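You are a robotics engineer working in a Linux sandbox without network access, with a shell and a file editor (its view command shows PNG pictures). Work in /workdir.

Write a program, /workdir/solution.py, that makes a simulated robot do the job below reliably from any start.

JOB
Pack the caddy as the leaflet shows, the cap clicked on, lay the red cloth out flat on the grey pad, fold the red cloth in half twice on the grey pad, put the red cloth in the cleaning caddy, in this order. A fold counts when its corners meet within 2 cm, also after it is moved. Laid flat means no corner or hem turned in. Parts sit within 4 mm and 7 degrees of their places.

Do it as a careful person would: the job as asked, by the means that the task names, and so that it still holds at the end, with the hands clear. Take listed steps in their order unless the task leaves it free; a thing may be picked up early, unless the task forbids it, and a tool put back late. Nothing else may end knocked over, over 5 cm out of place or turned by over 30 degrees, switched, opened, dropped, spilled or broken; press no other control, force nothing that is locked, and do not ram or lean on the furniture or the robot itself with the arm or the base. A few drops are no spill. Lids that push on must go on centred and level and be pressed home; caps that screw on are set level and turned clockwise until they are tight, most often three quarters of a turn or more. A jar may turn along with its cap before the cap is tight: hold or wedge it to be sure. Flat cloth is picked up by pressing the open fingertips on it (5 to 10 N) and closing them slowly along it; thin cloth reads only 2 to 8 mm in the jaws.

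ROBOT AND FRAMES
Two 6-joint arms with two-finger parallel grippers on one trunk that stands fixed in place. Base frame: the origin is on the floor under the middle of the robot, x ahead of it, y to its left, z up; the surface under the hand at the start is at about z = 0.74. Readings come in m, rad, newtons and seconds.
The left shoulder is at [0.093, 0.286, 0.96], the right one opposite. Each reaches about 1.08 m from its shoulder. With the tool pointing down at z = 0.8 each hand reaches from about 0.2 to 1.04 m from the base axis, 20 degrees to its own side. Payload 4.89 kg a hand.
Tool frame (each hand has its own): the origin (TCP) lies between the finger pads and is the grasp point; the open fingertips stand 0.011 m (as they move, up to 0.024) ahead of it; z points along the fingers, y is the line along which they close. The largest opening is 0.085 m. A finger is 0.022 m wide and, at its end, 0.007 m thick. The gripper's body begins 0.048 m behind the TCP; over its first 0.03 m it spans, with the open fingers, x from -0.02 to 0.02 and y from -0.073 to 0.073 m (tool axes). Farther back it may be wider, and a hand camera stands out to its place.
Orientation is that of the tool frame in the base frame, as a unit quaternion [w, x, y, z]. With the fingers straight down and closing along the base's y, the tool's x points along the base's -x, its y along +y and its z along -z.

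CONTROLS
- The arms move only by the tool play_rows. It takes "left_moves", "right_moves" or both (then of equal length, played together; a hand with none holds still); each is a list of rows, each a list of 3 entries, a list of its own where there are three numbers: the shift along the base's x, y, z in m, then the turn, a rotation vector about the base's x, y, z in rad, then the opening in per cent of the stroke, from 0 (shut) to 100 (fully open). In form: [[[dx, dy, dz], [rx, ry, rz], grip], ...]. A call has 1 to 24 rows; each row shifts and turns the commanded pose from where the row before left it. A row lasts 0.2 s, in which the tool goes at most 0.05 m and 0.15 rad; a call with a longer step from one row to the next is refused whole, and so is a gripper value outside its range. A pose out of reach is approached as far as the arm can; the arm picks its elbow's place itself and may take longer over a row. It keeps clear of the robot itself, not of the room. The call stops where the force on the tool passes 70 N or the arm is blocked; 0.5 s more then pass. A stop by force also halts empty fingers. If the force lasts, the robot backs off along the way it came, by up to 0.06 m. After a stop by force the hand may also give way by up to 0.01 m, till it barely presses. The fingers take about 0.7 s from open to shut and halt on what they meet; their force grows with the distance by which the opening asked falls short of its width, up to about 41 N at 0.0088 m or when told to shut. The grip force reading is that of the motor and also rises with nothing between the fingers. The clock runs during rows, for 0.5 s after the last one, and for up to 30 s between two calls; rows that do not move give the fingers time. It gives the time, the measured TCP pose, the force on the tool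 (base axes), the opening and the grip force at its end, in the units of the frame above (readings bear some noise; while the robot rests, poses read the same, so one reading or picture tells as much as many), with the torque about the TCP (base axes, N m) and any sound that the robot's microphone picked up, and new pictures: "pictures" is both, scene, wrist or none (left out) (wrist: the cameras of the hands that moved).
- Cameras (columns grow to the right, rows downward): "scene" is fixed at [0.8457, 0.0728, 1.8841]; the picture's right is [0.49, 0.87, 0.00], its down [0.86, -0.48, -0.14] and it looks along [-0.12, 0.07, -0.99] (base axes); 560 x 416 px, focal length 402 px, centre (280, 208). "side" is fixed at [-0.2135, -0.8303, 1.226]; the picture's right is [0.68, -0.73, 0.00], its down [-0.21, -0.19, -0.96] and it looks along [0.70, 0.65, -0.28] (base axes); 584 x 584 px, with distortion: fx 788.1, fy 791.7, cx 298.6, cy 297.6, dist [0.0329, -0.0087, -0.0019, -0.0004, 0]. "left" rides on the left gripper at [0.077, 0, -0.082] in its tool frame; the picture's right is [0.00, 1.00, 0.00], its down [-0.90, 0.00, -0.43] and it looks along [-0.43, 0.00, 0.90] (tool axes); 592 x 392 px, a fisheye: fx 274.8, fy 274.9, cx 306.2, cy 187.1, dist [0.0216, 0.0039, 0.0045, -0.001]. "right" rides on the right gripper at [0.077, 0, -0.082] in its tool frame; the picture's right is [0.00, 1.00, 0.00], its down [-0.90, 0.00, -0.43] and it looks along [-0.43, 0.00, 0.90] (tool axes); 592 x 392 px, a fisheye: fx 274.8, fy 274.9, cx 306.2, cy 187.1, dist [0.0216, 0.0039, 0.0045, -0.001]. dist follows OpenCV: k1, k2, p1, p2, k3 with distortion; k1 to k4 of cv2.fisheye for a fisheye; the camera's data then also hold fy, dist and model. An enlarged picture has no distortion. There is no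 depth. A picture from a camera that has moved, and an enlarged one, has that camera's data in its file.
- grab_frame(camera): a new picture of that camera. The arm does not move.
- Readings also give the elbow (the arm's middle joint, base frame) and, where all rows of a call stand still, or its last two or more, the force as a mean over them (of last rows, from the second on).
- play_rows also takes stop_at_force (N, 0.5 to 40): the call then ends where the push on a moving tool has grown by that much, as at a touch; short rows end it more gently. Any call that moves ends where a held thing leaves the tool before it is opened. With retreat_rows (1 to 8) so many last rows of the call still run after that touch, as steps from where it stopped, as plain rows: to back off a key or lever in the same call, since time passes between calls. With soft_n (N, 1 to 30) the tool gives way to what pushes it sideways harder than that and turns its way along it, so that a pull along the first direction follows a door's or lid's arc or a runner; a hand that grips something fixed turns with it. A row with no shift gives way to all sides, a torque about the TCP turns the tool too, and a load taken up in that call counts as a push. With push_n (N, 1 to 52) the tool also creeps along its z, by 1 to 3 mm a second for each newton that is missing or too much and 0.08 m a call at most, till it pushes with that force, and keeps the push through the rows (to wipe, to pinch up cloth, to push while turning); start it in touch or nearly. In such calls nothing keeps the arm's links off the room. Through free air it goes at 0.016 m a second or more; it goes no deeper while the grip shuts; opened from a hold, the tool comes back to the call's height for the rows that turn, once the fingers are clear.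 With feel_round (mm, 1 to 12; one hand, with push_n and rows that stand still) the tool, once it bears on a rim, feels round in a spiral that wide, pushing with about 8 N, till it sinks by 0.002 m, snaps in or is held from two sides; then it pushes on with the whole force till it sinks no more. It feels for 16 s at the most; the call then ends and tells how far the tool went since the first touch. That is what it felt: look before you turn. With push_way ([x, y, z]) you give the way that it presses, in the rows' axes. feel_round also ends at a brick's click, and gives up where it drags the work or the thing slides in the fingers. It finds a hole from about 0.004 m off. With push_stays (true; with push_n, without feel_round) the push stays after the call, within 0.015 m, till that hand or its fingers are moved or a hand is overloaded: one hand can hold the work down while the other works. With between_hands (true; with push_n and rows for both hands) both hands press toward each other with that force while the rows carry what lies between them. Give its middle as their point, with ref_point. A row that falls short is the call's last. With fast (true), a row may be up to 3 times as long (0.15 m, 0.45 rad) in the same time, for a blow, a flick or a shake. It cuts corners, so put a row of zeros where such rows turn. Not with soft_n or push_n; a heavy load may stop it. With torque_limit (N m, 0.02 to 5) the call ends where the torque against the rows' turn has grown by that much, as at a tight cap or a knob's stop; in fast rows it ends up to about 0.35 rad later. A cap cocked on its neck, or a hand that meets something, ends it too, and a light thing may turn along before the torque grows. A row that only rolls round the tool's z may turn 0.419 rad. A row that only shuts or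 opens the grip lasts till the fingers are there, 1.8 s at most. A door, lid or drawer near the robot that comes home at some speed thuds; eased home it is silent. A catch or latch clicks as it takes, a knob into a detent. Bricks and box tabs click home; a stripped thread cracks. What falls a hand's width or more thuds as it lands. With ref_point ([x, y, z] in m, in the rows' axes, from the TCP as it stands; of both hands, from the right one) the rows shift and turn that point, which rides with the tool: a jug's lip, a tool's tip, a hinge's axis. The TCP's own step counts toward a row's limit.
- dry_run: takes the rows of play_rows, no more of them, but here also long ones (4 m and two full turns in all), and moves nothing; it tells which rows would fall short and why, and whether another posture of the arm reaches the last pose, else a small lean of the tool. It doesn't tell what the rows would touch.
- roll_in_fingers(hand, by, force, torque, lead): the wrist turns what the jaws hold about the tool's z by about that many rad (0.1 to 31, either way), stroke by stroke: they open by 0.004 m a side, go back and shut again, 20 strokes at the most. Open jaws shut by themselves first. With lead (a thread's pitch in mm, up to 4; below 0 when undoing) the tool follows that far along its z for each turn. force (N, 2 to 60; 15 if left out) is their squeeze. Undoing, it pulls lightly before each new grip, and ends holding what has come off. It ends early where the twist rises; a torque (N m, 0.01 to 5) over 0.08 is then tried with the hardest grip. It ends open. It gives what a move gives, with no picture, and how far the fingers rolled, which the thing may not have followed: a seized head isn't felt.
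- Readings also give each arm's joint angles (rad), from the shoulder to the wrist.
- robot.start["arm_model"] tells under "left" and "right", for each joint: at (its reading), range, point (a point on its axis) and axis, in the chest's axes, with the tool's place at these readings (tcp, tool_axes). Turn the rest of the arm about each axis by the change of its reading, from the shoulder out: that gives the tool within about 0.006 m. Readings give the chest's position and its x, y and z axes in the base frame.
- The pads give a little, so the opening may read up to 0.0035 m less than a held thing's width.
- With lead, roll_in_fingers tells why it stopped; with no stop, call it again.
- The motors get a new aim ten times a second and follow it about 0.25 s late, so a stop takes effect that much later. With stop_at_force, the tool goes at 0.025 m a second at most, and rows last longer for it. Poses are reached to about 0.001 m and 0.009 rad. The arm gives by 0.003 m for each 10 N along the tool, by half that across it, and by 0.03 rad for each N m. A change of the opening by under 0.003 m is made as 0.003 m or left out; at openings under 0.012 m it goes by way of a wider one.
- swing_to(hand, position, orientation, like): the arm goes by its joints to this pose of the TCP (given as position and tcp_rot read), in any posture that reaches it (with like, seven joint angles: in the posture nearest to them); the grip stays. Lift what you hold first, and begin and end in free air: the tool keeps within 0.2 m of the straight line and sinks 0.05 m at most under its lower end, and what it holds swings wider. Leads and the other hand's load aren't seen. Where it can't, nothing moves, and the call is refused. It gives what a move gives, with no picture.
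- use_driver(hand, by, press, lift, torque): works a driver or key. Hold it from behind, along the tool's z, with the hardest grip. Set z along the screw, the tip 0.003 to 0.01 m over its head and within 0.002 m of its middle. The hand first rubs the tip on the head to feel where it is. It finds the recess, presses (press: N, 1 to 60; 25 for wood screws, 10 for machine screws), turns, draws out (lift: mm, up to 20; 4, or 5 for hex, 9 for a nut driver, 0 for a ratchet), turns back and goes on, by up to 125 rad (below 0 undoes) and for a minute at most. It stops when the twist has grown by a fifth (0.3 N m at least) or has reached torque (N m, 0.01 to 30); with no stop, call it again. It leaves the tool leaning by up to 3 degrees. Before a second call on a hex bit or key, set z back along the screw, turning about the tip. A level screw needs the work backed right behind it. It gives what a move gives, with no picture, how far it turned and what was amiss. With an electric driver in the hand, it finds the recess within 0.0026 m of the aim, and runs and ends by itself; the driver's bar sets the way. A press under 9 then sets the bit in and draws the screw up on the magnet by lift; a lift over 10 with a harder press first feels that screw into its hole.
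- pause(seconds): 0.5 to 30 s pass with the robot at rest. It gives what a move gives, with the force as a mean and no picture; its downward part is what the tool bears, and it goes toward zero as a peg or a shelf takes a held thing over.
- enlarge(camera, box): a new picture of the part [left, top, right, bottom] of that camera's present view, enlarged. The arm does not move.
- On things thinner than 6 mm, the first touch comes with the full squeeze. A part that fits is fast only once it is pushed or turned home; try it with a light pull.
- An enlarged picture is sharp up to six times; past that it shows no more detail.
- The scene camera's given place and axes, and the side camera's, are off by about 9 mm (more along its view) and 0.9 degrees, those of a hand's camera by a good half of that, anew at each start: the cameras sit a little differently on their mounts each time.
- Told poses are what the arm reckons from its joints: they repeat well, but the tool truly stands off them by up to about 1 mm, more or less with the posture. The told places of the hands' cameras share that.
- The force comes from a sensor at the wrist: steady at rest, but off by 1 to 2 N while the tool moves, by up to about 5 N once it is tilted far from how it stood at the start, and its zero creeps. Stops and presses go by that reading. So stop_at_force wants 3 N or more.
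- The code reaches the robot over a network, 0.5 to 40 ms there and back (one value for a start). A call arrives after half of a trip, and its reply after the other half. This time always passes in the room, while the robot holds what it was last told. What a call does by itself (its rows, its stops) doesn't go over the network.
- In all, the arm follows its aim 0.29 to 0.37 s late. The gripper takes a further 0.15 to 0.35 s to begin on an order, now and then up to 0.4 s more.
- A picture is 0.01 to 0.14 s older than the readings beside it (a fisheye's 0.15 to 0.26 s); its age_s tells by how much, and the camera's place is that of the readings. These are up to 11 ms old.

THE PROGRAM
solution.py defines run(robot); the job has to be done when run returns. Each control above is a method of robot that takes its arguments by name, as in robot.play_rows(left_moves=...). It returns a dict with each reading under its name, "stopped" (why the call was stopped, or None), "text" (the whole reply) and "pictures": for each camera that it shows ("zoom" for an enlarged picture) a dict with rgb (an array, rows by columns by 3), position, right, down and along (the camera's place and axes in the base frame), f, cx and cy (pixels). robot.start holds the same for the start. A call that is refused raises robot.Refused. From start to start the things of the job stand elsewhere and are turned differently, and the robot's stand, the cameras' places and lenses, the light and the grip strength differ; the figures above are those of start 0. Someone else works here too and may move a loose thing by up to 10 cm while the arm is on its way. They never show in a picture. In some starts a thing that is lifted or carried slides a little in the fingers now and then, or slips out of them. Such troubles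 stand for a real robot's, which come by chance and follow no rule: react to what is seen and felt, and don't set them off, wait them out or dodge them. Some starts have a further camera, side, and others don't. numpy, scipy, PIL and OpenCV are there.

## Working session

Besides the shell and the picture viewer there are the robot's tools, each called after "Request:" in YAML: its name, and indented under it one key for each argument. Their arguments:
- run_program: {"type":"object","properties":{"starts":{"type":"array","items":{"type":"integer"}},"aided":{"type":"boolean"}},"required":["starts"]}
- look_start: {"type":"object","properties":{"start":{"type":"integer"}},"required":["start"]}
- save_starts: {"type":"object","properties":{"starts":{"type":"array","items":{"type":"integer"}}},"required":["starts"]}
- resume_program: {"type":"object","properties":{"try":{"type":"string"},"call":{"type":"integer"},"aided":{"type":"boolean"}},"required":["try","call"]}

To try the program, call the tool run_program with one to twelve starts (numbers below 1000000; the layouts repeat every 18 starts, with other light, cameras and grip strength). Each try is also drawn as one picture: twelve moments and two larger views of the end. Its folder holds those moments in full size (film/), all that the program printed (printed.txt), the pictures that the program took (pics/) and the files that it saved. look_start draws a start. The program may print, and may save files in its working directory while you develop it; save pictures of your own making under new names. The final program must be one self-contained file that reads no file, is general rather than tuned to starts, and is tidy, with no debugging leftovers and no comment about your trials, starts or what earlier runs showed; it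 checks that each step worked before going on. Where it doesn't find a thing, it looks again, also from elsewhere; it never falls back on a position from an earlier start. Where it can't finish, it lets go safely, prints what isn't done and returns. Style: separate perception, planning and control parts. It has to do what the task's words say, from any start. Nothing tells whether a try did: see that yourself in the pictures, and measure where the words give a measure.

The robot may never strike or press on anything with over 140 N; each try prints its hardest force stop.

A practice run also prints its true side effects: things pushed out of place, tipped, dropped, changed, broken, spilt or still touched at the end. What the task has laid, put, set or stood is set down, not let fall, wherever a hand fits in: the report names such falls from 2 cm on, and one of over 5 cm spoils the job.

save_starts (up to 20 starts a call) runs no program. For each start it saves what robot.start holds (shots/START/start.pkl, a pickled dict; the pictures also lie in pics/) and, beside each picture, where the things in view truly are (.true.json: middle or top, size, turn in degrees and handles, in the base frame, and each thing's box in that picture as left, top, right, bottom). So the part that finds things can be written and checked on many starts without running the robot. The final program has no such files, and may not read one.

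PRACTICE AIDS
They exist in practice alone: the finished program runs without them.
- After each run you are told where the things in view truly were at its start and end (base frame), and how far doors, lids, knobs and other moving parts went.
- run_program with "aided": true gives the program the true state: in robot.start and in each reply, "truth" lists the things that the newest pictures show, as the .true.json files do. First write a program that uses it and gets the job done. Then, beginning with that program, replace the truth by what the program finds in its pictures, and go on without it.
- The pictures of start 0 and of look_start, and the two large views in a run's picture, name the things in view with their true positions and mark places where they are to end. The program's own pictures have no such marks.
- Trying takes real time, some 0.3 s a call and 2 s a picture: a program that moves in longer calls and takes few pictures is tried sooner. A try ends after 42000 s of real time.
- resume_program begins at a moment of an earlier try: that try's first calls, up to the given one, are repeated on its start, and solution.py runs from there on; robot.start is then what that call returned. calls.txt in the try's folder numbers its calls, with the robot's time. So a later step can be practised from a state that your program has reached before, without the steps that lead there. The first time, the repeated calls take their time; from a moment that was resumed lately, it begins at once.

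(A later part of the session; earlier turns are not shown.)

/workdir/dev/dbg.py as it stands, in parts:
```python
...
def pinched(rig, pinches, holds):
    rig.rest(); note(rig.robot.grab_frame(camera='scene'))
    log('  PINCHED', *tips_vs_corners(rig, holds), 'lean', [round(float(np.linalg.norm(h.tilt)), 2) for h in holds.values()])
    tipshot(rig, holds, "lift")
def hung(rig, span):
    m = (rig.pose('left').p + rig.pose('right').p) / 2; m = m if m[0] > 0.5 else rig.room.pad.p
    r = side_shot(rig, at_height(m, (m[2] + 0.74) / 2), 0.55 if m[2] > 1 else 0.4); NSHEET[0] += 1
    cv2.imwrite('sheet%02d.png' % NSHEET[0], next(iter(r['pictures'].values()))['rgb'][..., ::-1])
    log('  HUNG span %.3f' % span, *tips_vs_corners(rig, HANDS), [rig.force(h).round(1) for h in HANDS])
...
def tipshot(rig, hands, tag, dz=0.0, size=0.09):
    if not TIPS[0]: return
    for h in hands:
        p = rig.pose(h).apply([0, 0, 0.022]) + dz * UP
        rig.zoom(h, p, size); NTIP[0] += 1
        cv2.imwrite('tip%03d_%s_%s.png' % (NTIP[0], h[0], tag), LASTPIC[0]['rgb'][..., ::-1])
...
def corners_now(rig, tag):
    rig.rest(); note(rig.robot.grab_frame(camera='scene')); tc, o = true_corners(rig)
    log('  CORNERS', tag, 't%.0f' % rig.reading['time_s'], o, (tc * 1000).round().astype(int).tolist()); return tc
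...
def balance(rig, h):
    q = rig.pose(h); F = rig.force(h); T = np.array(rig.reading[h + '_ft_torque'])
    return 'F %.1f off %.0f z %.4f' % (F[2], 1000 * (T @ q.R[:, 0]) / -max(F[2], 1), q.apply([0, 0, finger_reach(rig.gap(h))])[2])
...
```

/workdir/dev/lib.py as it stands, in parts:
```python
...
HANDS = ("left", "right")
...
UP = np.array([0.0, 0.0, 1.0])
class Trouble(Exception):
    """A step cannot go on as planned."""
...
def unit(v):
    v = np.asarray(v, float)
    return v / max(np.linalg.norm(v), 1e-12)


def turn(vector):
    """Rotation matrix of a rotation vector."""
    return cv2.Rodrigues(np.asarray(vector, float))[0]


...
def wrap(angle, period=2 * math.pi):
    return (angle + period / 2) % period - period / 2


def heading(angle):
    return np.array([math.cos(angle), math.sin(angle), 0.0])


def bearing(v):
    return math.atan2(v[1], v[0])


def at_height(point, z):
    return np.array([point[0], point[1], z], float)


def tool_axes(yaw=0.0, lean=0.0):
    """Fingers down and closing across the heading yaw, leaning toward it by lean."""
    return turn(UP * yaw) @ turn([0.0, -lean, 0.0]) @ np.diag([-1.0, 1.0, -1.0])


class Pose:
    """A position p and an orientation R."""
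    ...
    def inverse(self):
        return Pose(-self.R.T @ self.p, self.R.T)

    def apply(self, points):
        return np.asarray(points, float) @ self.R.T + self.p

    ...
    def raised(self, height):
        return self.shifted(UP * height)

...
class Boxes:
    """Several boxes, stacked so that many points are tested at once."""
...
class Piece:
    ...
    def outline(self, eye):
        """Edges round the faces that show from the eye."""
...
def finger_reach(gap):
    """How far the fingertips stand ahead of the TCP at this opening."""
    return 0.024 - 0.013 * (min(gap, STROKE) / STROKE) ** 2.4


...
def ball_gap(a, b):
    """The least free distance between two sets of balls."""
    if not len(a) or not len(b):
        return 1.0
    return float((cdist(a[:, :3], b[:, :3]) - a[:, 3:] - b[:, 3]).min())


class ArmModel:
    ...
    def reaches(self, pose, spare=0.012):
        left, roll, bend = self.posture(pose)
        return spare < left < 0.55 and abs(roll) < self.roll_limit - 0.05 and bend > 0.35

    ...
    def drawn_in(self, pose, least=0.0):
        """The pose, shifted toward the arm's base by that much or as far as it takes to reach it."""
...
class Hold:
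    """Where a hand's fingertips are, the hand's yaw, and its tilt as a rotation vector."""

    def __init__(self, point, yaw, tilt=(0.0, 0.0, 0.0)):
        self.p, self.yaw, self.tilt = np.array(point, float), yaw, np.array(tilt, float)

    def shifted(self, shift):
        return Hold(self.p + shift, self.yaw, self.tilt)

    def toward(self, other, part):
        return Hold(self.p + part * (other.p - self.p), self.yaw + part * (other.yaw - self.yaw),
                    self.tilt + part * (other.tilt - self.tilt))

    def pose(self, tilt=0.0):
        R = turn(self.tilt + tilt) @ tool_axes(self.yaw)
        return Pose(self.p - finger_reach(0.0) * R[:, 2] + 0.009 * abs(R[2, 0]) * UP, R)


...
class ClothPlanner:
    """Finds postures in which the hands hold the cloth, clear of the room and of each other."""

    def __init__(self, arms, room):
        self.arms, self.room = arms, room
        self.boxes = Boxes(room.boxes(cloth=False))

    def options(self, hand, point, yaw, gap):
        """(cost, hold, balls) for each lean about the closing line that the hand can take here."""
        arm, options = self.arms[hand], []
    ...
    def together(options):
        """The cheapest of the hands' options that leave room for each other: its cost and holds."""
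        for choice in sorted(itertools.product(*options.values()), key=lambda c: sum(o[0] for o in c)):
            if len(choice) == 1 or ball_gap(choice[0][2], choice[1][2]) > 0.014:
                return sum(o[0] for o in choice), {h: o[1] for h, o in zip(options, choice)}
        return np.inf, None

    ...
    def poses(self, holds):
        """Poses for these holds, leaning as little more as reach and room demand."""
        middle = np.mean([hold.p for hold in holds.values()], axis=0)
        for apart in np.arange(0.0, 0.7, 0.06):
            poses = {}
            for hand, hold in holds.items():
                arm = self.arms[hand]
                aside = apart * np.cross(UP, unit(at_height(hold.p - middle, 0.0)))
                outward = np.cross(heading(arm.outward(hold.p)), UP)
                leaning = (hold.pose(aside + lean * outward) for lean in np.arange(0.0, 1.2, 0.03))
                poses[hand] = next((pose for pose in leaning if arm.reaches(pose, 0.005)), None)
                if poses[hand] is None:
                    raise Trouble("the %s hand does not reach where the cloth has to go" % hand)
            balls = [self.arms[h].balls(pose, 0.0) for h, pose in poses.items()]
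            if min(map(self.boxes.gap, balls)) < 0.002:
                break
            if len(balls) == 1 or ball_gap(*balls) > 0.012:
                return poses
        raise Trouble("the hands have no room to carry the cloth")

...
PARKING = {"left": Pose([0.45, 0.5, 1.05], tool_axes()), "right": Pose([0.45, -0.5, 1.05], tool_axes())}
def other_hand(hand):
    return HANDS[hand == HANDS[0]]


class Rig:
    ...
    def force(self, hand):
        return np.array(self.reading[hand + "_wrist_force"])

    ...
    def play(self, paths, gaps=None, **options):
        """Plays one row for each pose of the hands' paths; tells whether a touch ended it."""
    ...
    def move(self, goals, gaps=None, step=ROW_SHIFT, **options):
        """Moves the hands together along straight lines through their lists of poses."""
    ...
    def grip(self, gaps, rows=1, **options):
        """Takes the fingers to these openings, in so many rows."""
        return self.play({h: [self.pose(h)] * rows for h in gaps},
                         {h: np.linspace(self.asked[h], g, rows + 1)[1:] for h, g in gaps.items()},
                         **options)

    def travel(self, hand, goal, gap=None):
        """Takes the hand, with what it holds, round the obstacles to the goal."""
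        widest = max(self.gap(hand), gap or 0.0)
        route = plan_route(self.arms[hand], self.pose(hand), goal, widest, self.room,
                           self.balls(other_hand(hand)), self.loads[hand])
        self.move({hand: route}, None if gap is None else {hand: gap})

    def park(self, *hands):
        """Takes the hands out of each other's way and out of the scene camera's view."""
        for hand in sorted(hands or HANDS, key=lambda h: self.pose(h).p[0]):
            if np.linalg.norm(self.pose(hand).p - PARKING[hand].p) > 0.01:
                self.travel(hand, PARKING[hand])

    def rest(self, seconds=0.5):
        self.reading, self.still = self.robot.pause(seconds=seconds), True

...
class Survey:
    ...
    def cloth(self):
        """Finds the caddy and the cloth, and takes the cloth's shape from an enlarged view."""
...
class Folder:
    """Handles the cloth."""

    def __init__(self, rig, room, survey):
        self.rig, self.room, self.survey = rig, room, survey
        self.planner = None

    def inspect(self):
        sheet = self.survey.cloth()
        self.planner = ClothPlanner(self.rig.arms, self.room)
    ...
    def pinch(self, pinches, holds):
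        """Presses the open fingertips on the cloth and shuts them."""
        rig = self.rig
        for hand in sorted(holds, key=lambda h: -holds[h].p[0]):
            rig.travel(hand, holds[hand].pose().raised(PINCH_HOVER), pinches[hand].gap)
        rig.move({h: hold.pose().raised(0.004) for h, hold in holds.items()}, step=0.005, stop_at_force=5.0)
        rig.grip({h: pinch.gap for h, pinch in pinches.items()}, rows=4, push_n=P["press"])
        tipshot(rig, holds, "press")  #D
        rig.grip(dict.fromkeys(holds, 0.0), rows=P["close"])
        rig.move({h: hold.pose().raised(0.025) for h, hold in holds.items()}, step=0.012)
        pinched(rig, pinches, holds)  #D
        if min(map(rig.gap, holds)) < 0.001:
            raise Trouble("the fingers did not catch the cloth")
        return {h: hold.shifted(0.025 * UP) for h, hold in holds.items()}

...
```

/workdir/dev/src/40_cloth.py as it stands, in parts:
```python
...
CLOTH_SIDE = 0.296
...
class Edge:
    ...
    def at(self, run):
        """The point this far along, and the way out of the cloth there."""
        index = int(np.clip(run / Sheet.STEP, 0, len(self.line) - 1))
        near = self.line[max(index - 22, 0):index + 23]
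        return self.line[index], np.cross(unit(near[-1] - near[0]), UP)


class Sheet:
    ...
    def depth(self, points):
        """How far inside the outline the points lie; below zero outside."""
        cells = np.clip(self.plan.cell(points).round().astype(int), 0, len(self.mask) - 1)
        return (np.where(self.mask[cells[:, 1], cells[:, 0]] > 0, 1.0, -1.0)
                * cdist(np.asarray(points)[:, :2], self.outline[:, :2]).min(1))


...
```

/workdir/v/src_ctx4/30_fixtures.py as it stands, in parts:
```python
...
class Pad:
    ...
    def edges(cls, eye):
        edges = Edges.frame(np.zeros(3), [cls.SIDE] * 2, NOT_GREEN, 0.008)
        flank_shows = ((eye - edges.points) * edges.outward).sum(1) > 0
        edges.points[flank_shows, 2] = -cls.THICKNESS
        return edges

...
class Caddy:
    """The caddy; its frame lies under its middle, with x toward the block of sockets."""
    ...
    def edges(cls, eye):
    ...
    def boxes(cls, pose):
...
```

View /workdir/v/a.png

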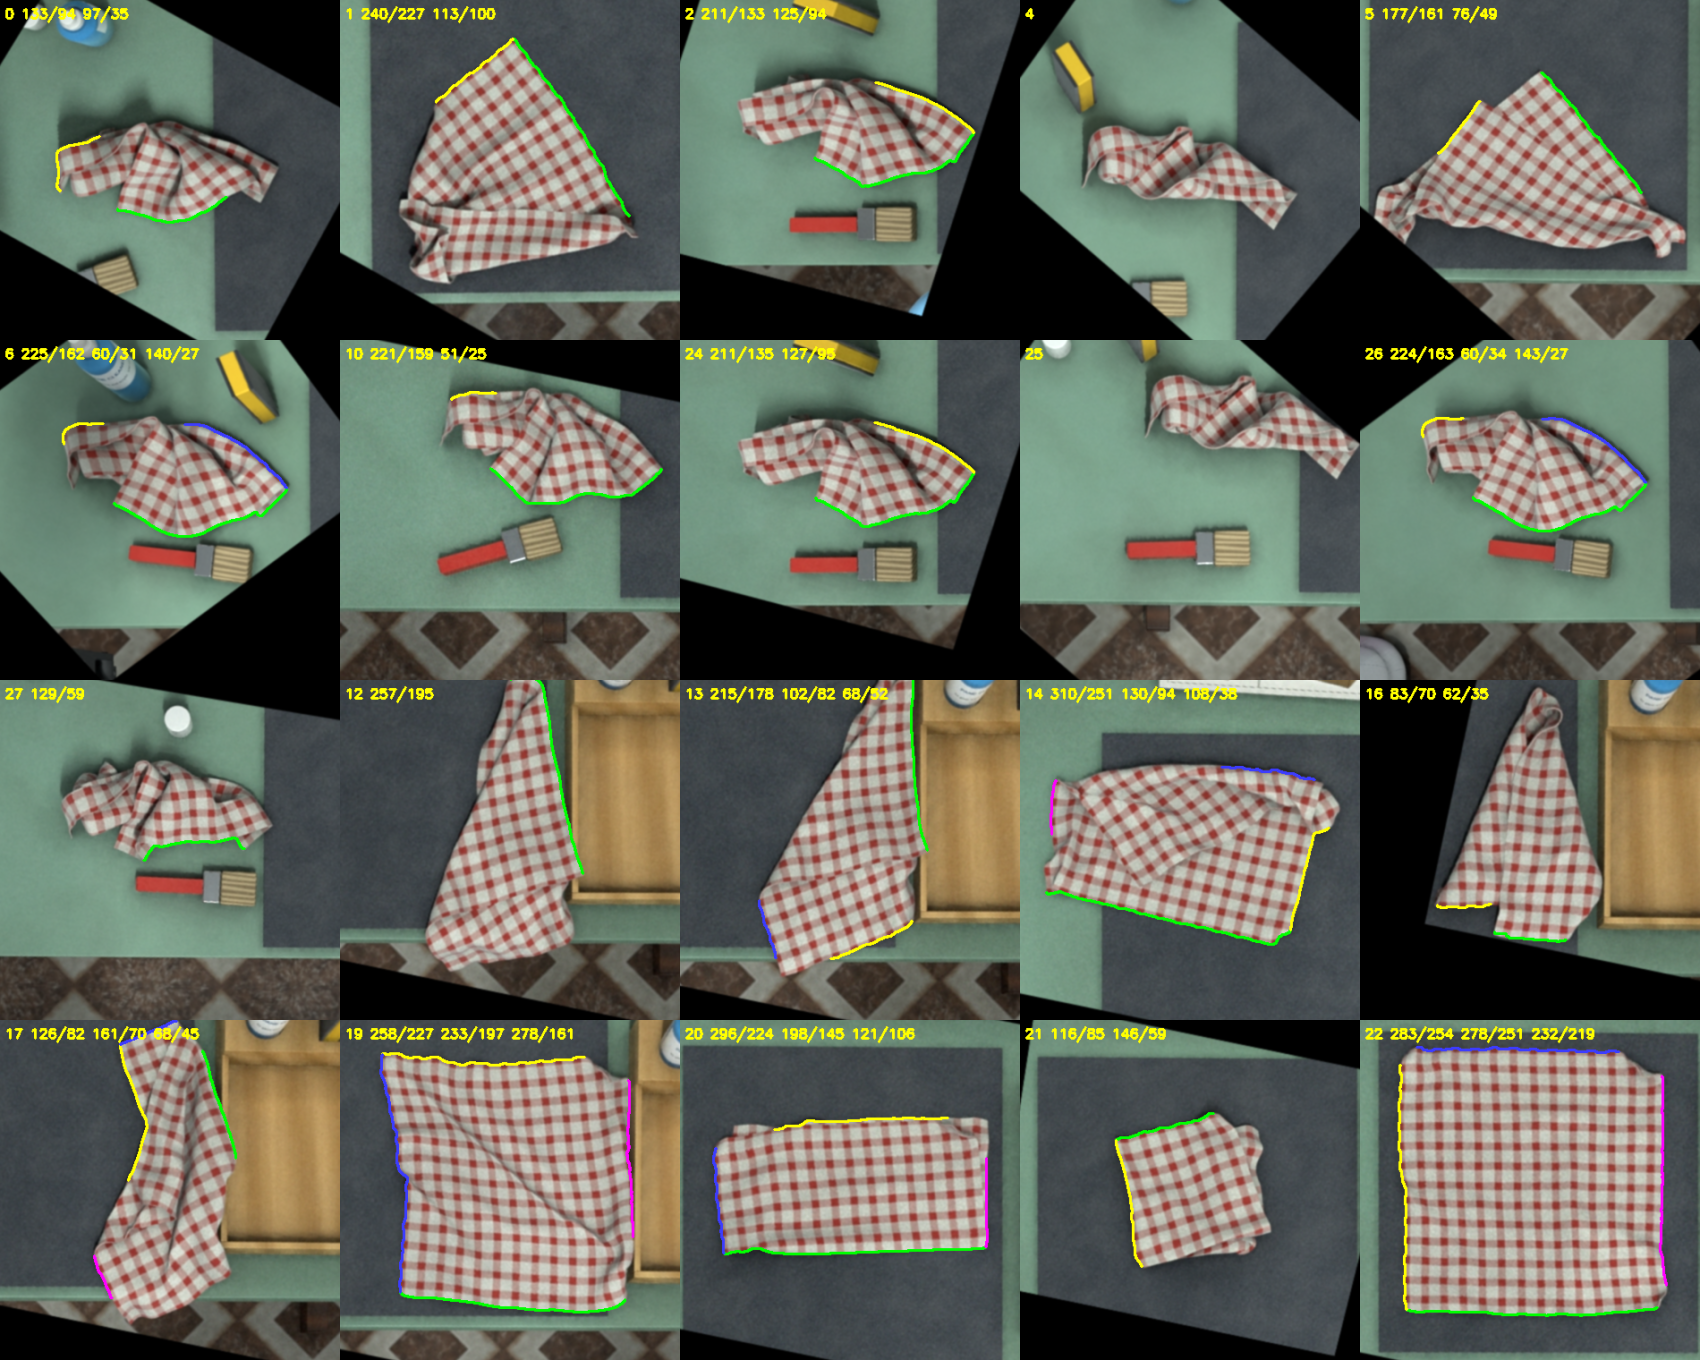

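```bash
cd /workdir/dev; cat > src/60_holds.py <<'E'
# ======================================================================================
# Planning: pinches of the cloth, and the ways along which it is carried
# ======================================================================================

SIDES = {"left": 1.0, "right": -1.0}
PINCH_GAP, PINCH_HOVER = 0.042, 0.04
P = dict(run=0.045, style="along", height=0.001, rough=False, drag=0.03, pitch=0.5, first=1)  #D


class Hold:
    """Where a hand's fingertips are, the hand's yaw, and its tilt as a rotation vector."""

    def __init__(self, point, yaw, tilt=(0.0, 0.0, 0.0)):
        self.p, self.yaw, self.tilt = np.array(point, float), yaw, np.array(tilt, float)

    @classmethod
    def of(cls, pose):
        axis = np.cross(-UP, pose.R[:, 2])
        tilt = unit(axis) * math.atan2(np.linalg.norm(axis), -pose.R[2, 2])
        hold = cls(pose.p, bearing(-(turn(-tilt) @ pose.R)[:, 0]), tilt)
        return hold.shifted(pose.p - hold.pose().p)

    def shifted(self, shift):
        return Hold(self.p + shift, self.yaw, self.tilt)

    def toward(self, other, part):
        return Hold(self.p + part * (other.p - self.p), self.yaw + part * (other.yaw - self.yaw),
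                    self.tilt + part * (other.tilt - self.tilt))

    def pose(self, tilt=0.0, gap=0.0):
        """The tool's pose, with the lowest edge of its fingertips at the hold's height."""
        R = turn(self.tilt + tilt) @ tool_axes(self.yaw)
        dip = 0.009 * abs(R[2, 0]) + (gap / 2 + 0.003) * abs(R[2, 1])
        return Pose(self.p - finger_reach(gap) * R[:, 2] + dip * UP, R)

    def drawn(self, way):
        """The shift with which the finger that is ahead in this direction stays put as the jaws shut."""
        line = heading(self.yaw + math.pi / 2)
        return PINCH_GAP / 2 * (line @ way) * line


def shifted(holds, shift):
    return {hand: hold.shifted(shift) for hand, hold in holds.items()}


def inward(holds):
    """For each hand the level direction toward the other; none for a hand that works alone."""
    middle = np.mean([hold.p for hold in holds.values()], axis=0)
    return {hand: unit(at_height(middle - hold.p, 0.0)) for hand, hold in holds.items()}


def course(start, end, count, rise=1.0):
    """Holds from start to end, two hands as if joined by a rod; a rise over 1 changes height late."""
    steps = []
    for t in np.arange(1, count + 1) / count:
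        holds = {h: start[h].toward(end[h], t) for h in start}
        middle = np.mean([hold.p for hold in holds.values()], axis=0)
        for hand, hold in holds.items():
            a, b = (at_height(x[hand].p - np.mean([y.p for y in x.values()], axis=0), 0.0) for x in (start, end))
            arm = (1 - t) * np.linalg.norm(a) + t * np.linalg.norm(b)
            hold.p = at_height(middle + arm * heading(bearing(a) + t * wrap(bearing(b) - bearing(a))),
                               start[hand].toward(end[hand], t ** rise).p[2])
        steps.append(holds)
    return steps


class Pinch:
    """Where the middle of the open fingers is set, and the heading along which they close."""

    def __init__(self, point, line, cost=0.0):
        self.p, self.line, self.cost = point, line, cost


class Grab:
    """Two places by which to lift the cloth, each with the pinches that would do there.

    The cloth lies toward body from them; unseen is how much of the held hem may lie beyond them unseen.
    """

    def __init__(self, places, body, unseen):
        self.places, self.body, self.unseen = places, body, unseen


def hem_grab(hem):
    """Holds near the ends of a hem, but off its corners, which a pinch would crease."""
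    run, places = float(np.clip((hem.length - 0.16) / 2, 0.026, P["run"])), []
    for along, end in ((run, 1.0), (hem.length - run, -1.0)):
        point, out = hem.at(along)
        places.append([Pinch(point - inset * out, bearing(out) + end * skew, 1.5 * (style != P["style"]) + cost)
                       for style, inset, skew, cost in (("along", 0.016, math.pi / 2, 0.0),
                                                        ("beak", 0.029, math.pi / 4, 0.2),
                                                        ("across", 0.029, 0.0, 0.3),
                                                        ("bias", 0.032, -math.pi / 4, 0.4))])
    body = np.cross(UP, unit(places[1][0].p - places[0][0].p))
    return Grab(places, body, max(CLOTH_SIDE - hem.length, 0.0))


def rough_grab(sheet, angle):
    """Holds at the cloth's two ends along a heading, whatever part of it lies there."""
    middle, places = sheet.outline.mean(0), []
    for tip in sheet.ends(heading(angle)):
        pinches = []
        for inset, line in itertools.product((0.028, 0.04, 0.055), np.arange(4) * math.pi / 4):
            point = tip + inset * unit(middle - tip)
            if sheet.depth(point + np.outer([0.025, 0.0, -0.025], heading(line))).min() > 0.002:
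                pinches.append(Pinch(point, line, 25 * inset))
        places.append(pinches[:5])
    if not all(places):
        return None
    body = np.cross(UP, unit(places[1][0].p - places[0][0].p))
    return Grab(places, body * math.copysign(1.0, body @ (middle - places[0][0].p)), 0.15)


def spreading_grabs(sheet):
    """Ways to lift the cloth so that it opens: long hems first, then its far ends."""
    hems = sheet.hems()
    angles = sorted(np.arange(8) * math.pi / 8, key=lambda a: -np.ptp(sheet.outline @ heading(a)))
    grabs = [hem_grab(hem) for hem in hems if hem.merit > 0.085 and hem.length > 0.15]
    if P["rough"] and sheet.area < 0.3 * CLOTH_SIDE ** 2: grabs = []  #D
    return grabs + list(filter(None, (rough_grab(sheet, angle) for angle in angles)))


class Carry:
    """A plan for the cloth: the holds at which it is pinched and let go, and the way it is laid."""

    def __init__(self, cost, start, end, way):
        self.cost, self.start, self.end, self.way = cost, start, end, way

    def spanned(self, span):
        """The holds at the end, this far apart."""
        middle = np.mean([hold.p for hold in self.end.values()], axis=0)
        return {hand: Hold(middle - span / 2 * way, self.end[hand].yaw, self.end[hand].tilt)
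                for hand, way in inward(self.end).items()}

    def hanging(self, holds, back, height):
        """Upright holds this far short of the given ones, and this much higher."""
        return {h: Hold(hold.p - back * self.way + height * UP, hold.yaw) for h, hold in holds.items()}


class ClothPlanner:
    """Finds postures in which the hands hold the cloth, clear of the room and of each other."""

    def __init__(self, arms, room):
        self.arms, self.room = arms, room
        self.boxes = Boxes(room.boxes(cloth=False))

    def options(self, hand, hold, shift, level):
        """(cost, hold, balls) for each lean that the hand can take here; level keeps both fingertips down."""
        arm, options = self.arms[hand], []
        axes = [(0.0, heading(hold.yaw + math.pi / 2))] + [(1.5, heading(hold.yaw))] * (not level)
        for (cost, axis), lean in itertools.product(axes, np.arange(-0.72, 0.73, 0.09)):
            leaning = Hold(hold.p, hold.yaw, lean * axis)
            pose = leaning.pose()
            if arm.reaches(pose, 0.012) and arm.reaches(pose.raised(PINCH_HOVER + 0.01), 0.006):
                free = self.boxes.gap(arm.balls(pose.shifted(-shift * (not level)), PINCH_GAP))
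                if free > 0.004:
                    options.append((cost + 3 * lean ** 2 + 40 * max(0.015 - free, 0.0), leaning,
                                    arm.balls(pose.shifted(shift * level), 0.02)))
        return sorted(options, key=lambda option: option[0])

    @staticmethod
    def together(options):
        """The cheapest of the hands' options that leave room for each other: its cost and holds."""
        for choice in sorted(itertools.product(*options.values()), key=lambda c: sum(o[0] for o in c)):
            if len(choice) == 1 or ball_gap(choice[0][2], choice[1][2]) > 0.012:
                return sum(o[0] for o in choice), {h: o[1] for h, o in zip(options, choice)}
        return np.inf, None

    def carries(self, pinches, motion, way, cost=0.0):
        """The cheapest ways to pinch the cloth and to let it go after a motion, which is a Pose."""
        swing, choices = bearing(motion.R[:, 0]), {}
        toward = inward({hand: options[0] for hand, options in pinches.items()})
        for hand, arm in ((h, self.arms[h]) for h in pinches):
            choices[hand] = []
            for pinch, side in itertools.product(pinches[hand], (1, -1)):
                start = Hold(pinch.p, pinch.line + side * math.pi / 2)
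                draw = start.drawn(toward[hand])
                end = Hold(motion.apply(pinch.p + draw), start.yaw + swing)
                roll = arm.roll(start.pose()) - swing + wrap(arm.outward(end.p) - arm.outward(start.p))
                if abs(roll) < arm.roll_limit - 0.3:
                    first, last = self.options(hand, start, draw, True), self.options(hand, end, motion.R @ draw, False)
                    if first and last:
                        choices[hand].append((pinch.cost + first[0][0] + last[0][0], pinch.cost, first, last))
        carries = []
        for choice in sorted(itertools.product(*choices.values()), key=lambda c: sum(o[0] for o in c)):
            if len(carries) > 2 and sum(o[0] for o in choice) > min(c.cost for c in carries) - cost:
                break
            a, start = self.together({h: o[2] for h, o in zip(choices, choice)})
            b, end = self.together({h: o[3] for h, o in zip(choices, choice)}) if start else (a, None)
            if end:
                carries.append(Carry(cost + a + b + sum(o[1] for o in choice), start, end, way))
        return carries

    def feasible(self, carries, steps):
        """The cheapest carry for which the hands can follow the holds that steps(carry) gives."""
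        for carry in sorted(carries, key=lambda c: c.cost)[:12]:
            try:
                self.path(steps(carry))
                return carry
            except Trouble:
                continue
        return None

    def spreading(self, grab):
        """How to lift the cloth by a grab and lay it over the pad, with the same face up if possible."""
        pad, carries = self.room.pad, []
        points = np.array([place[0].p for place in grab.places])
        for way, face in itertools.product((pad.R[:, 0], -pad.R[:, 0]), (1, -1)):
            swing = wrap(bearing(-face * way) - bearing(grab.body))
            if abs(swing) < 1.9 and (face == 1 or abs(swing) < 1.2 and not carries or True):
                R = turn(UP * swing)
                aside = 0.012 + grab.unseen / 2 + max(np.linalg.norm(points[0] - points[1]) / 2 - 0.13, 0.0)
                goal = pad.apply([0.0, aside, P["height"]]) + (0.132 + min(grab.unseen / 4, 0.025)) * way
                order = 1 if (R @ (points[0] - points[1])) @ pad.R[:, 1] > 0 else -1
                carries += self.carries(dict(zip(HANDS, grab.places[::order])), Pose(goal - R @ points.mean(0), R),
                                        way, 0.5 * abs(swing) + 5.0 * (face < 0))
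        return self.feasible(carries, lambda c: course(c.start, self.aloft(c, c.end), 10, 0.5)
                             + course(self.aloft(c, c.end), c.end, 6))

    def aloft(self, carry, holds, height=0.335):
        """The holds from which the hanging cloth is laid: over the pad's other end."""
        middle = np.mean([hold.p for hold in holds.values()], axis=0)
        return carry.hanging(holds, (middle - self.room.pad.p) @ carry.way + 0.148 + P["drag"], height)

    def folding(self, quad, edges):
        """How to lift the cloth by its middle line and lay it, doubled, toward one of these edges."""
        pad, corners, carries = self.room.pad, quad.corners, []
        for edge in edges:
            ends = np.array([corners[edge] + corners[edge - 1], corners[edge - 3] + corners[edge - 2]]) / 2
            across = unit(ends[1] - ends[0])
            ends += np.outer([0.017, -0.017], across)
            way, out = pad.R @ heading(edge * math.pi / 2), np.cross(across, UP)
            R = turn(UP * wrap(bearing(way) - bearing(out)))
            motion = Pose(pad.apply([0.0, 0.01, 0.006]) + 0.062 * way - R @ ends.mean(0), R)
            for order in (1, -1):
                carries += self.carries({h: [Pinch(p, bearing(out))] for h, p in zip(HANDS, ends[::order])},
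                                        motion, way)
        return self.feasible(carries, lambda c: self.doubling(c, c.start))

    @staticmethod
    def doubling(carry, holds):
        """The holds by which the pinched middle line rises, goes back and is laid forward."""
        up, back = shifted(holds, (0.145 - holds["left"].p[2] + carry.start["left"].p[2]) * UP), shifted(carry.end, 0.14 * UP - 0.185 * carry.way)
        end = {h: Hold(x.p, x.yaw, x.tilt + P["pitch"] * np.cross(UP, carry.way)) for h, x in carry.end.items()}
        return course(holds, up, 8) + course(up, back, 7) + course(back, end, 16, 1.3)

    def stowing(self, quad, spine):
        """How to lift the folded cloth by the edge that is its spine and lay it in the tray."""
        caddy, out, carries = self.room.caddy, quad.outs[spine], []
        point = (quad.corners[spine] + quad.corners[spine - 3]) / 2 - 0.03 * out
        for way in (caddy.R @ heading(quarter * math.pi / 2) for quarter in (1, 2, 3)):
            swing = wrap(bearing(way) - bearing(out))
            R = turn(UP * swing)
            goal = caddy.apply([Caddy.TRAY, 0.0, Caddy.FLOOR + 0.004]) + 0.04 * way
            carries += self.carries({"right": [Pinch(point, bearing(out))]}, Pose(goal - R @ point, R), way, abs(swing))
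        return self.feasible(carries, lambda c: self.ferrying(c, c.start))

    @staticmethod
    def ferrying(carry, holds):
        """The holds by which the folded cloth rises, goes over to the tray and is laid in it."""
        up, over = shifted(holds, 0.16 * UP), carry.hanging(carry.end, 0.125, 0.18)
        down = shifted(over, -0.07 * UP)
        return course(holds, up, 9) + course(up, over, 16) + course(over, down, 6) + course(down, carry.end, 14, 1.3)

    def poses(self, holds, gap=0.0):
        """Poses for these holds, leaning as little more as reach and room demand."""
        for apart in np.arange(0.0, 0.7, 0.06):
            poses = {}
            for (hand, hold), way in zip(holds.items(), inward(holds).values()):
                arm = self.arms[hand]
                outward = np.cross(heading(arm.outward(hold.p)), UP)
                leaning = (hold.pose(apart * np.cross(way, UP) + lean * outward, gap)
                           for lean in np.arange(0.0, 1.2, 0.03))
                poses[hand] = next((pose for pose in leaning if arm.reaches(pose, 0.005)), None)
                if poses[hand] is None:
                    raise Trouble("the %s hand does not reach where the cloth has to go" % hand)
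            balls = [self.arms[h].balls(pose, gap) for h, pose in poses.items()]
            if min(map(self.boxes.gap, balls)) < 0.002:
                break
            if len(balls) == 1 or ball_gap(*balls) > 0.008:
                return poses
        raise Trouble("the hands have no room to carry the cloth")

    def path(self, steps, gaps=0.0):
        """For each hand, the poses for a list of holds."""
        poses = [self.poses(holds, gap) for holds, gap in zip(steps, np.broadcast_to(gaps, len(steps)))]
        return {hand: [step[hand] for step in poses] for hand in poses[0]}
E
cat > src/80_fold.py <<'E'
# ======================================================================================
# Control: spreading, folding and stowing the cloth
# ======================================================================================

PINCH_FORCE = 7.0


class Folder:
    """Handles the cloth."""

    def __init__(self, rig, room, survey):
        self.rig, self.room, self.survey = rig, room, survey
        self.planner = ClothPlanner(rig.arms, room)

    def inspect(self):
        sheet = self.survey.cloth()
        self.planner = ClothPlanner(self.rig.arms, self.room)
        return sheet

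    def holding(self, hand):
        return self.rig.asked[hand] == 0.0 and 0.0012 < self.rig.gap(hand) < 0.03

    def follow(self, steps, gaps=None, **options):
        """Takes the hands through a list of holds; returns the last."""
        path = self.planner.path(steps, 0.0 if gaps is None else gaps)
        self.rig.move(path, None if gaps is None else dict.fromkeys(path, gaps), **options)
        return steps[-1]

    def carry(self, steps, **options):
        """The same with the cloth in the fingers."""
        holds = self.follow(steps, **options)
        if not all(map(self.holding, holds)):
            raise Trouble("the cloth has slipped from the fingers")
        return holds

    def hover(self, holds, gap):
        for hand in sorted(holds, key=lambda h: -holds[h].p[0]):
            self.rig.travel(hand, holds[hand].pose(gap=gap).raised(PINCH_HOVER), gap)

    def press(self, hand, force):
        """Lowers the hand from just over the cloth till it pushes on it."""
        rig = self.rig
        idle = rig.force(hand)[2]
        for _ in range(3):
            rig.grip({hand: rig.asked[hand]}, rows=6, push_n=force, push_way=[0, 0, -1])
            if rig.force(hand)[2] - idle > 0.65 * force:
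                break
        log("  press", hand, balance(rig, hand))  #D

    def pinch(self, holds):
        """Presses the open fingertips on the cloth, shuts them along it and lifts it a little."""
        rig, toward = self.rig, inward(holds)
        rig.park(*(hand for hand in HANDS if hand not in holds) or ()) if len(holds) == 1 else None
        self.hover(holds, PINCH_GAP)
        draws = {h: hold.drawn(toward[h]) for h, hold in holds.items()}
        lifted = {h: hold.shifted(draws[h] + 0.018 * UP) for h, hold in holds.items()}
        empty = list(holds)
        for gap in PINCH_GAP + np.array([0.0, 0.006, 0.012]):
            for hand in empty:
                if gap > PINCH_GAP:
                    rig.grip({hand: gap})
                rig.move({hand: [holds[hand].pose(gap=gap).raised(h) for h in (0.025, 0.004)]},
                         step=0.01, stop_at_force=5.0)
                self.press(hand, PINCH_FORCE)
            parts = np.minimum(np.arange(1, 14) / 10, 1.0)
            rig.play({h: [rig.pose(h).shifted(t * draws[h] + 0.0001 * i * UP + 0.0004 * (i % 2) * rig.pose(h).R[:, 0])
                          for i, t in enumerate(parts)] for h in empty}, dict.fromkeys(empty, gap * (1 - parts)))
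            try:
                rig.move({h: lifted[h].pose() for h in empty}, step=0.01)
            except Stopped:
                pass
            rig.rest()
            pinched(rig, holds)  #D
            empty = [hand for hand in holds if not self.holding(hand)]
            if not empty:
                return lifted
        raise Trouble("the fingers did not catch the cloth")

    def unpinch(self, holds, toward):
        """Opens the fingers on the cloth as they were shut, which smooths the pinch out, and lifts them."""
        opened = {h: hold.shifted(-hold.drawn(toward[h])) for h, hold in holds.items()}
        gaps = PINCH_GAP * np.minimum(np.arange(1, 9) / 6, 1.0)
        self.follow([holds] + course(holds, opened, 7), gaps)
        self.follow([shifted(opened, PINCH_HOVER * UP)], [PINCH_GAP])

    def spread(self, grab):
        """Lifts the cloth by a grab, draws it taut and lays it over the pad; tells whether it could."""
        rig, planner = self.rig, self.planner
        carry = planner.spreading(grab)
        if carry is None:
            return False
        planned(self, carry)  #D
        holds = self.pinch(carry.start)
        span = min(np.linalg.norm(holds["left"].p - holds["right"].p) - 0.01, 0.25)
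        holds = self.carry(course(holds, planner.aloft(carry, carry.spanned(span)), 20, 0.5))
        rig.rest()
        self.carry(course(holds, planner.aloft(carry, carry.spanned(0.42)), int((0.42 - span) / 0.005)),
                   stop_at_force=3.0)
        span = np.linalg.norm(Hold.of(rig.pose("left")).p - Hold.of(rig.pose("right")).p) - 0.003
        hung(rig, span)  #D
        end = shifted(carry.spanned(span), max(span / 2 - 0.13, 0.0) * self.room.pad.R[:, 1])
        high, low = planner.aloft(carry, end), shifted(end, 0.014 * UP - 0.035 * carry.way)
        touching = planner.aloft(carry, end, 0.28 + min(grab.unseen / 3, 0.05))
        self.carry(course(high, touching, 3) + course(touching, low, 20, 1.1) + course(low, end, 4))
        tipshot(rig, end, "down")  #D
        self.unpinch(end, inward(end))
        tipshot(rig, end, "up", -0.04, 0.15)  #D
        return True

    def fold(self, quad, edges):
        """Folds the cloth in half; returns the edge at which the fold then lies."""
        carry = self.planner.folding(quad, edges)
        if carry is None:
            raise Trouble("the hands cannot reach the cloth's middle line")
        planned(self, carry)  #D
        holds = self.carry(self.planner.doubling(carry, self.pinch(carry.start)))
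        corners_now(self.rig, "down")  #D
        self.rig.grip(dict.fromkeys(holds, 0.022))
        past = shifted(holds, 0.045 * carry.way)
        self.follow(course(holds, past, 6) + [shifted(past, PINCH_HOVER * UP)], [0.022] * 7)
        return round(bearing(carry.way) / (math.pi / 2)) % 4

    def stow(self, quad, spine):
        """Lays the folded cloth in the caddy's tray."""
        carry = self.planner.stowing(quad, spine)
        if carry is None:
            raise Trouble("the hand cannot take the folded cloth to the tray")
        planned(self, carry)  #D
        steps = self.planner.ferrying(carry, self.pinch(carry.start))
        self.carry(steps[:25]); hung(self.rig, 0); steps = steps[25:]  #D
        self.unpinch(self.carry(steps), {"right": -carry.way})

    def pat(self, quad, index):
        """Pushes a raised corner over and presses it down."""
        rig, tip = self.rig, at_height(quad.corners[index], self.room.pad.p[2])
        out = unit(at_height(tip - quad.middle, 0.0))
        hand = HANDS[bool(tip[1] < quad.middle[1])]
        yaw = wrap(bearing(out) + math.pi / 2, math.pi)
        stages = [{hand: Hold(tip - inside * out + height * UP, yaw)}
                  for inside, height in ((0.075, PINCH_HOVER), (0.075, 0.014), (0.035, 0.012), (0.018, 0.004))]
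        rig.park(other_hand(hand))
        rig.travel(hand, self.planner.poses(stages[0])[hand], 0.0)
        self.follow([holds for a, b in zip(stages, stages[1:]) for holds in course(a, b, 4)])
        self.press(hand, 6.0)
        self.follow([shifted(stages[-1], PINCH_HOVER * UP)])

    def centre(self, quad):
        """Slides the open cloth to its place on the pad, under the shut fingertips."""
        pad = self.room.pad
        now = Pose(at_height(quad.middle, pad.p[2]), turn(UP * bearing(quad.outs[0] - quad.outs[2])))
        goal = pad.shifted(0.01 * pad.R[:, 1])
        lead = 0.05 * unit(now.inverse().apply(goal.p))[0]
        start, end = ({h: Hold(pose.apply([lead, 0.09 * side, 0.0]), bearing(pose.R[:, 0]))
                       for h, side in SIDES.items()} for pose in (now, goal))
        above = self.planner.poses(shifted(start, PINCH_HOVER * UP))
        for hand, pose in above.items():
            self.rig.travel(hand, pose, 0.0)
        self.follow(course(shifted(start, PINCH_HOVER * UP), start, 4) + [start] + course(start, end, 8) + [end])
        self.follow([shifted(end, PINCH_HOVER * UP)])

    def put_down(self):
        """Frees the hands after trouble; cloth that hangs from one of them is laid on the pad."""
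        rig, pad = self.rig, self.room.pad
        holder = next((hand for hand in HANDS[::-1] if self.holding(hand)
                       and rig.pose(hand).p[2] > pad.p[2] + 0.07), None)
        for hand in HANDS:
            if hand != holder and np.linalg.norm(rig.pose(hand).p - PARKING[hand].p) > 0.01:
                rig.grip({hand: max(rig.gap(hand), 0.03)})
                rig.move({hand: rig.arms[hand].drawn_in(rig.pose(hand).raised(0.05))})
                rig.park(hand)
        if holder:
            now = {holder: Hold.of(rig.pose(holder))}
            high, end = ({holder: Hold(pad.apply(point), now[holder].yaw)}
                         for point in ([0.09, -0.02, 0.34], [-0.13, 0.14, 0.004]))
            try:
                self.follow(course(now, high, 12, 0.4) + course(high, end, 16))
            finally:
                self.unpinch({holder: Hold.of(rig.pose(holder))}, {holder: np.zeros(3)})
E
sed -n 60,119p src/30_fixtures.py
```

```text
                 for i, c in enumerate(cameras)})

    def misses(x):
        pose, corrections = unpack(x)
        return np.concatenate([m.misses(pose, m.view.told @ corrections[m.view.camera.name])
                               for m in matches])

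    x, pose = np.zeros(len(doubt)), pad
    for reach in (0.022, 0.014, 0.008, 0.004, 0.003):
        matches = [Matches(v, pose, Pad.edges(pose.inverse().apply(v.pose.p)), reach) for v in views]
        x = solve(misses, doubt, x, 0.4 * reach)
        pose, corrections = unpack(x)
        for camera in cameras:
            camera.correction = corrections[camera.name]
    return pose, [(np.abs(m.misses(pose)) < 0.0012).sum() / max(m.tried, 1) for m in matches]


def aim_camera(view, seen, true):
    """Turns the view's camera on its mount so that what it saw at one point lies at another."""
    a, b = (unit(view.pose.inverse().apply(p)) for p in (seen, true))
    view.camera.correction = view.camera.correction @ Pose(np.zeros(3), turn(np.cross(a, b)))


class Caddy:
    """The caddy; its frame lies under its middle, with x toward the block of sockets."""

    SIZE, BLOCK, HEIGHT = (0.28, 0.224), 0.07, 0.042
    WALL, WALL_HEIGHT, FLOOR, SOCKET_DEPTH = 0.007, 0.028, 0.006, 0.034
    TRAY_MIDDLE = np.array([-0.031, 0.0, FLOOR])
    ROUND_SOCKET = np.array([0.105, 0.068, HEIGHT])
    WIDE_SOCKET = np.array([0.105, -0.003, HEIGHT])
    SMALL_SOCKET = np.array([0.105, -0.072, HEIGHT])

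    @classmethod
    def edges(cls, eye):
        edges = (Edges.ring(cls.ROUND_SOCKET, 0.022, BRIGHT, inward=True)
                 + Edges.frame(cls.WIDE_SOCKET, (0.047, 0.027), BRIGHT, 0.003, inward=True)
                 + Edges.frame(cls.SMALL_SOCKET, (0.018, 0.018), BRIGHT, 0.002, inward=True))
        top = Edges.frame(np.array([0.105, 0.0, cls.HEIGHT]), (cls.BLOCK, cls.SIZE[1]), WOODEN)
        top = top.only((top.outward[:, 0] > -0.5) & (((eye - top.points) * top.outward).sum(1) < 0))
        foot = Edges.frame(np.zeros(3), cls.SIZE, WOODEN, 0.008)
        return edges + top + foot.only(((eye - foot.points) * foot.outward).sum(1) > 0.02)

    @classmethod
    def spot(cls, view, table):
        plan = Plan(at_height(WORK_AREA[0], table + 0.025), WORK_AREA[1], 0.005)
        colours = Colours(plan.picture(view))
        score, pose = best_rectangle(plan, colours.wood, ~colours.wood, cls.SIZE,
                                     np.radians(np.arange(-90, 90, 4)))
        if score < 0.65:
            return None
        guesses = [Pose(at_height(pose.p, table), pose.R @ turn(UP * a)) for a in (0, math.pi)]
        return max((cls.refine(g, [view], 0.02) for g in guesses), key=lambda fit: fit[1])[0]

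    @classmethod
    def refine(cls, pose, views, reach=0.005):
        return fit_pose(cls, pose, views, [reach, reach, 0.0007, 0, 0, 4 * reach],
                        [r for r in (0.02, 0.01, 0.005, 0.0025, 0.0015) if r <= reach])

    @classmethod
```

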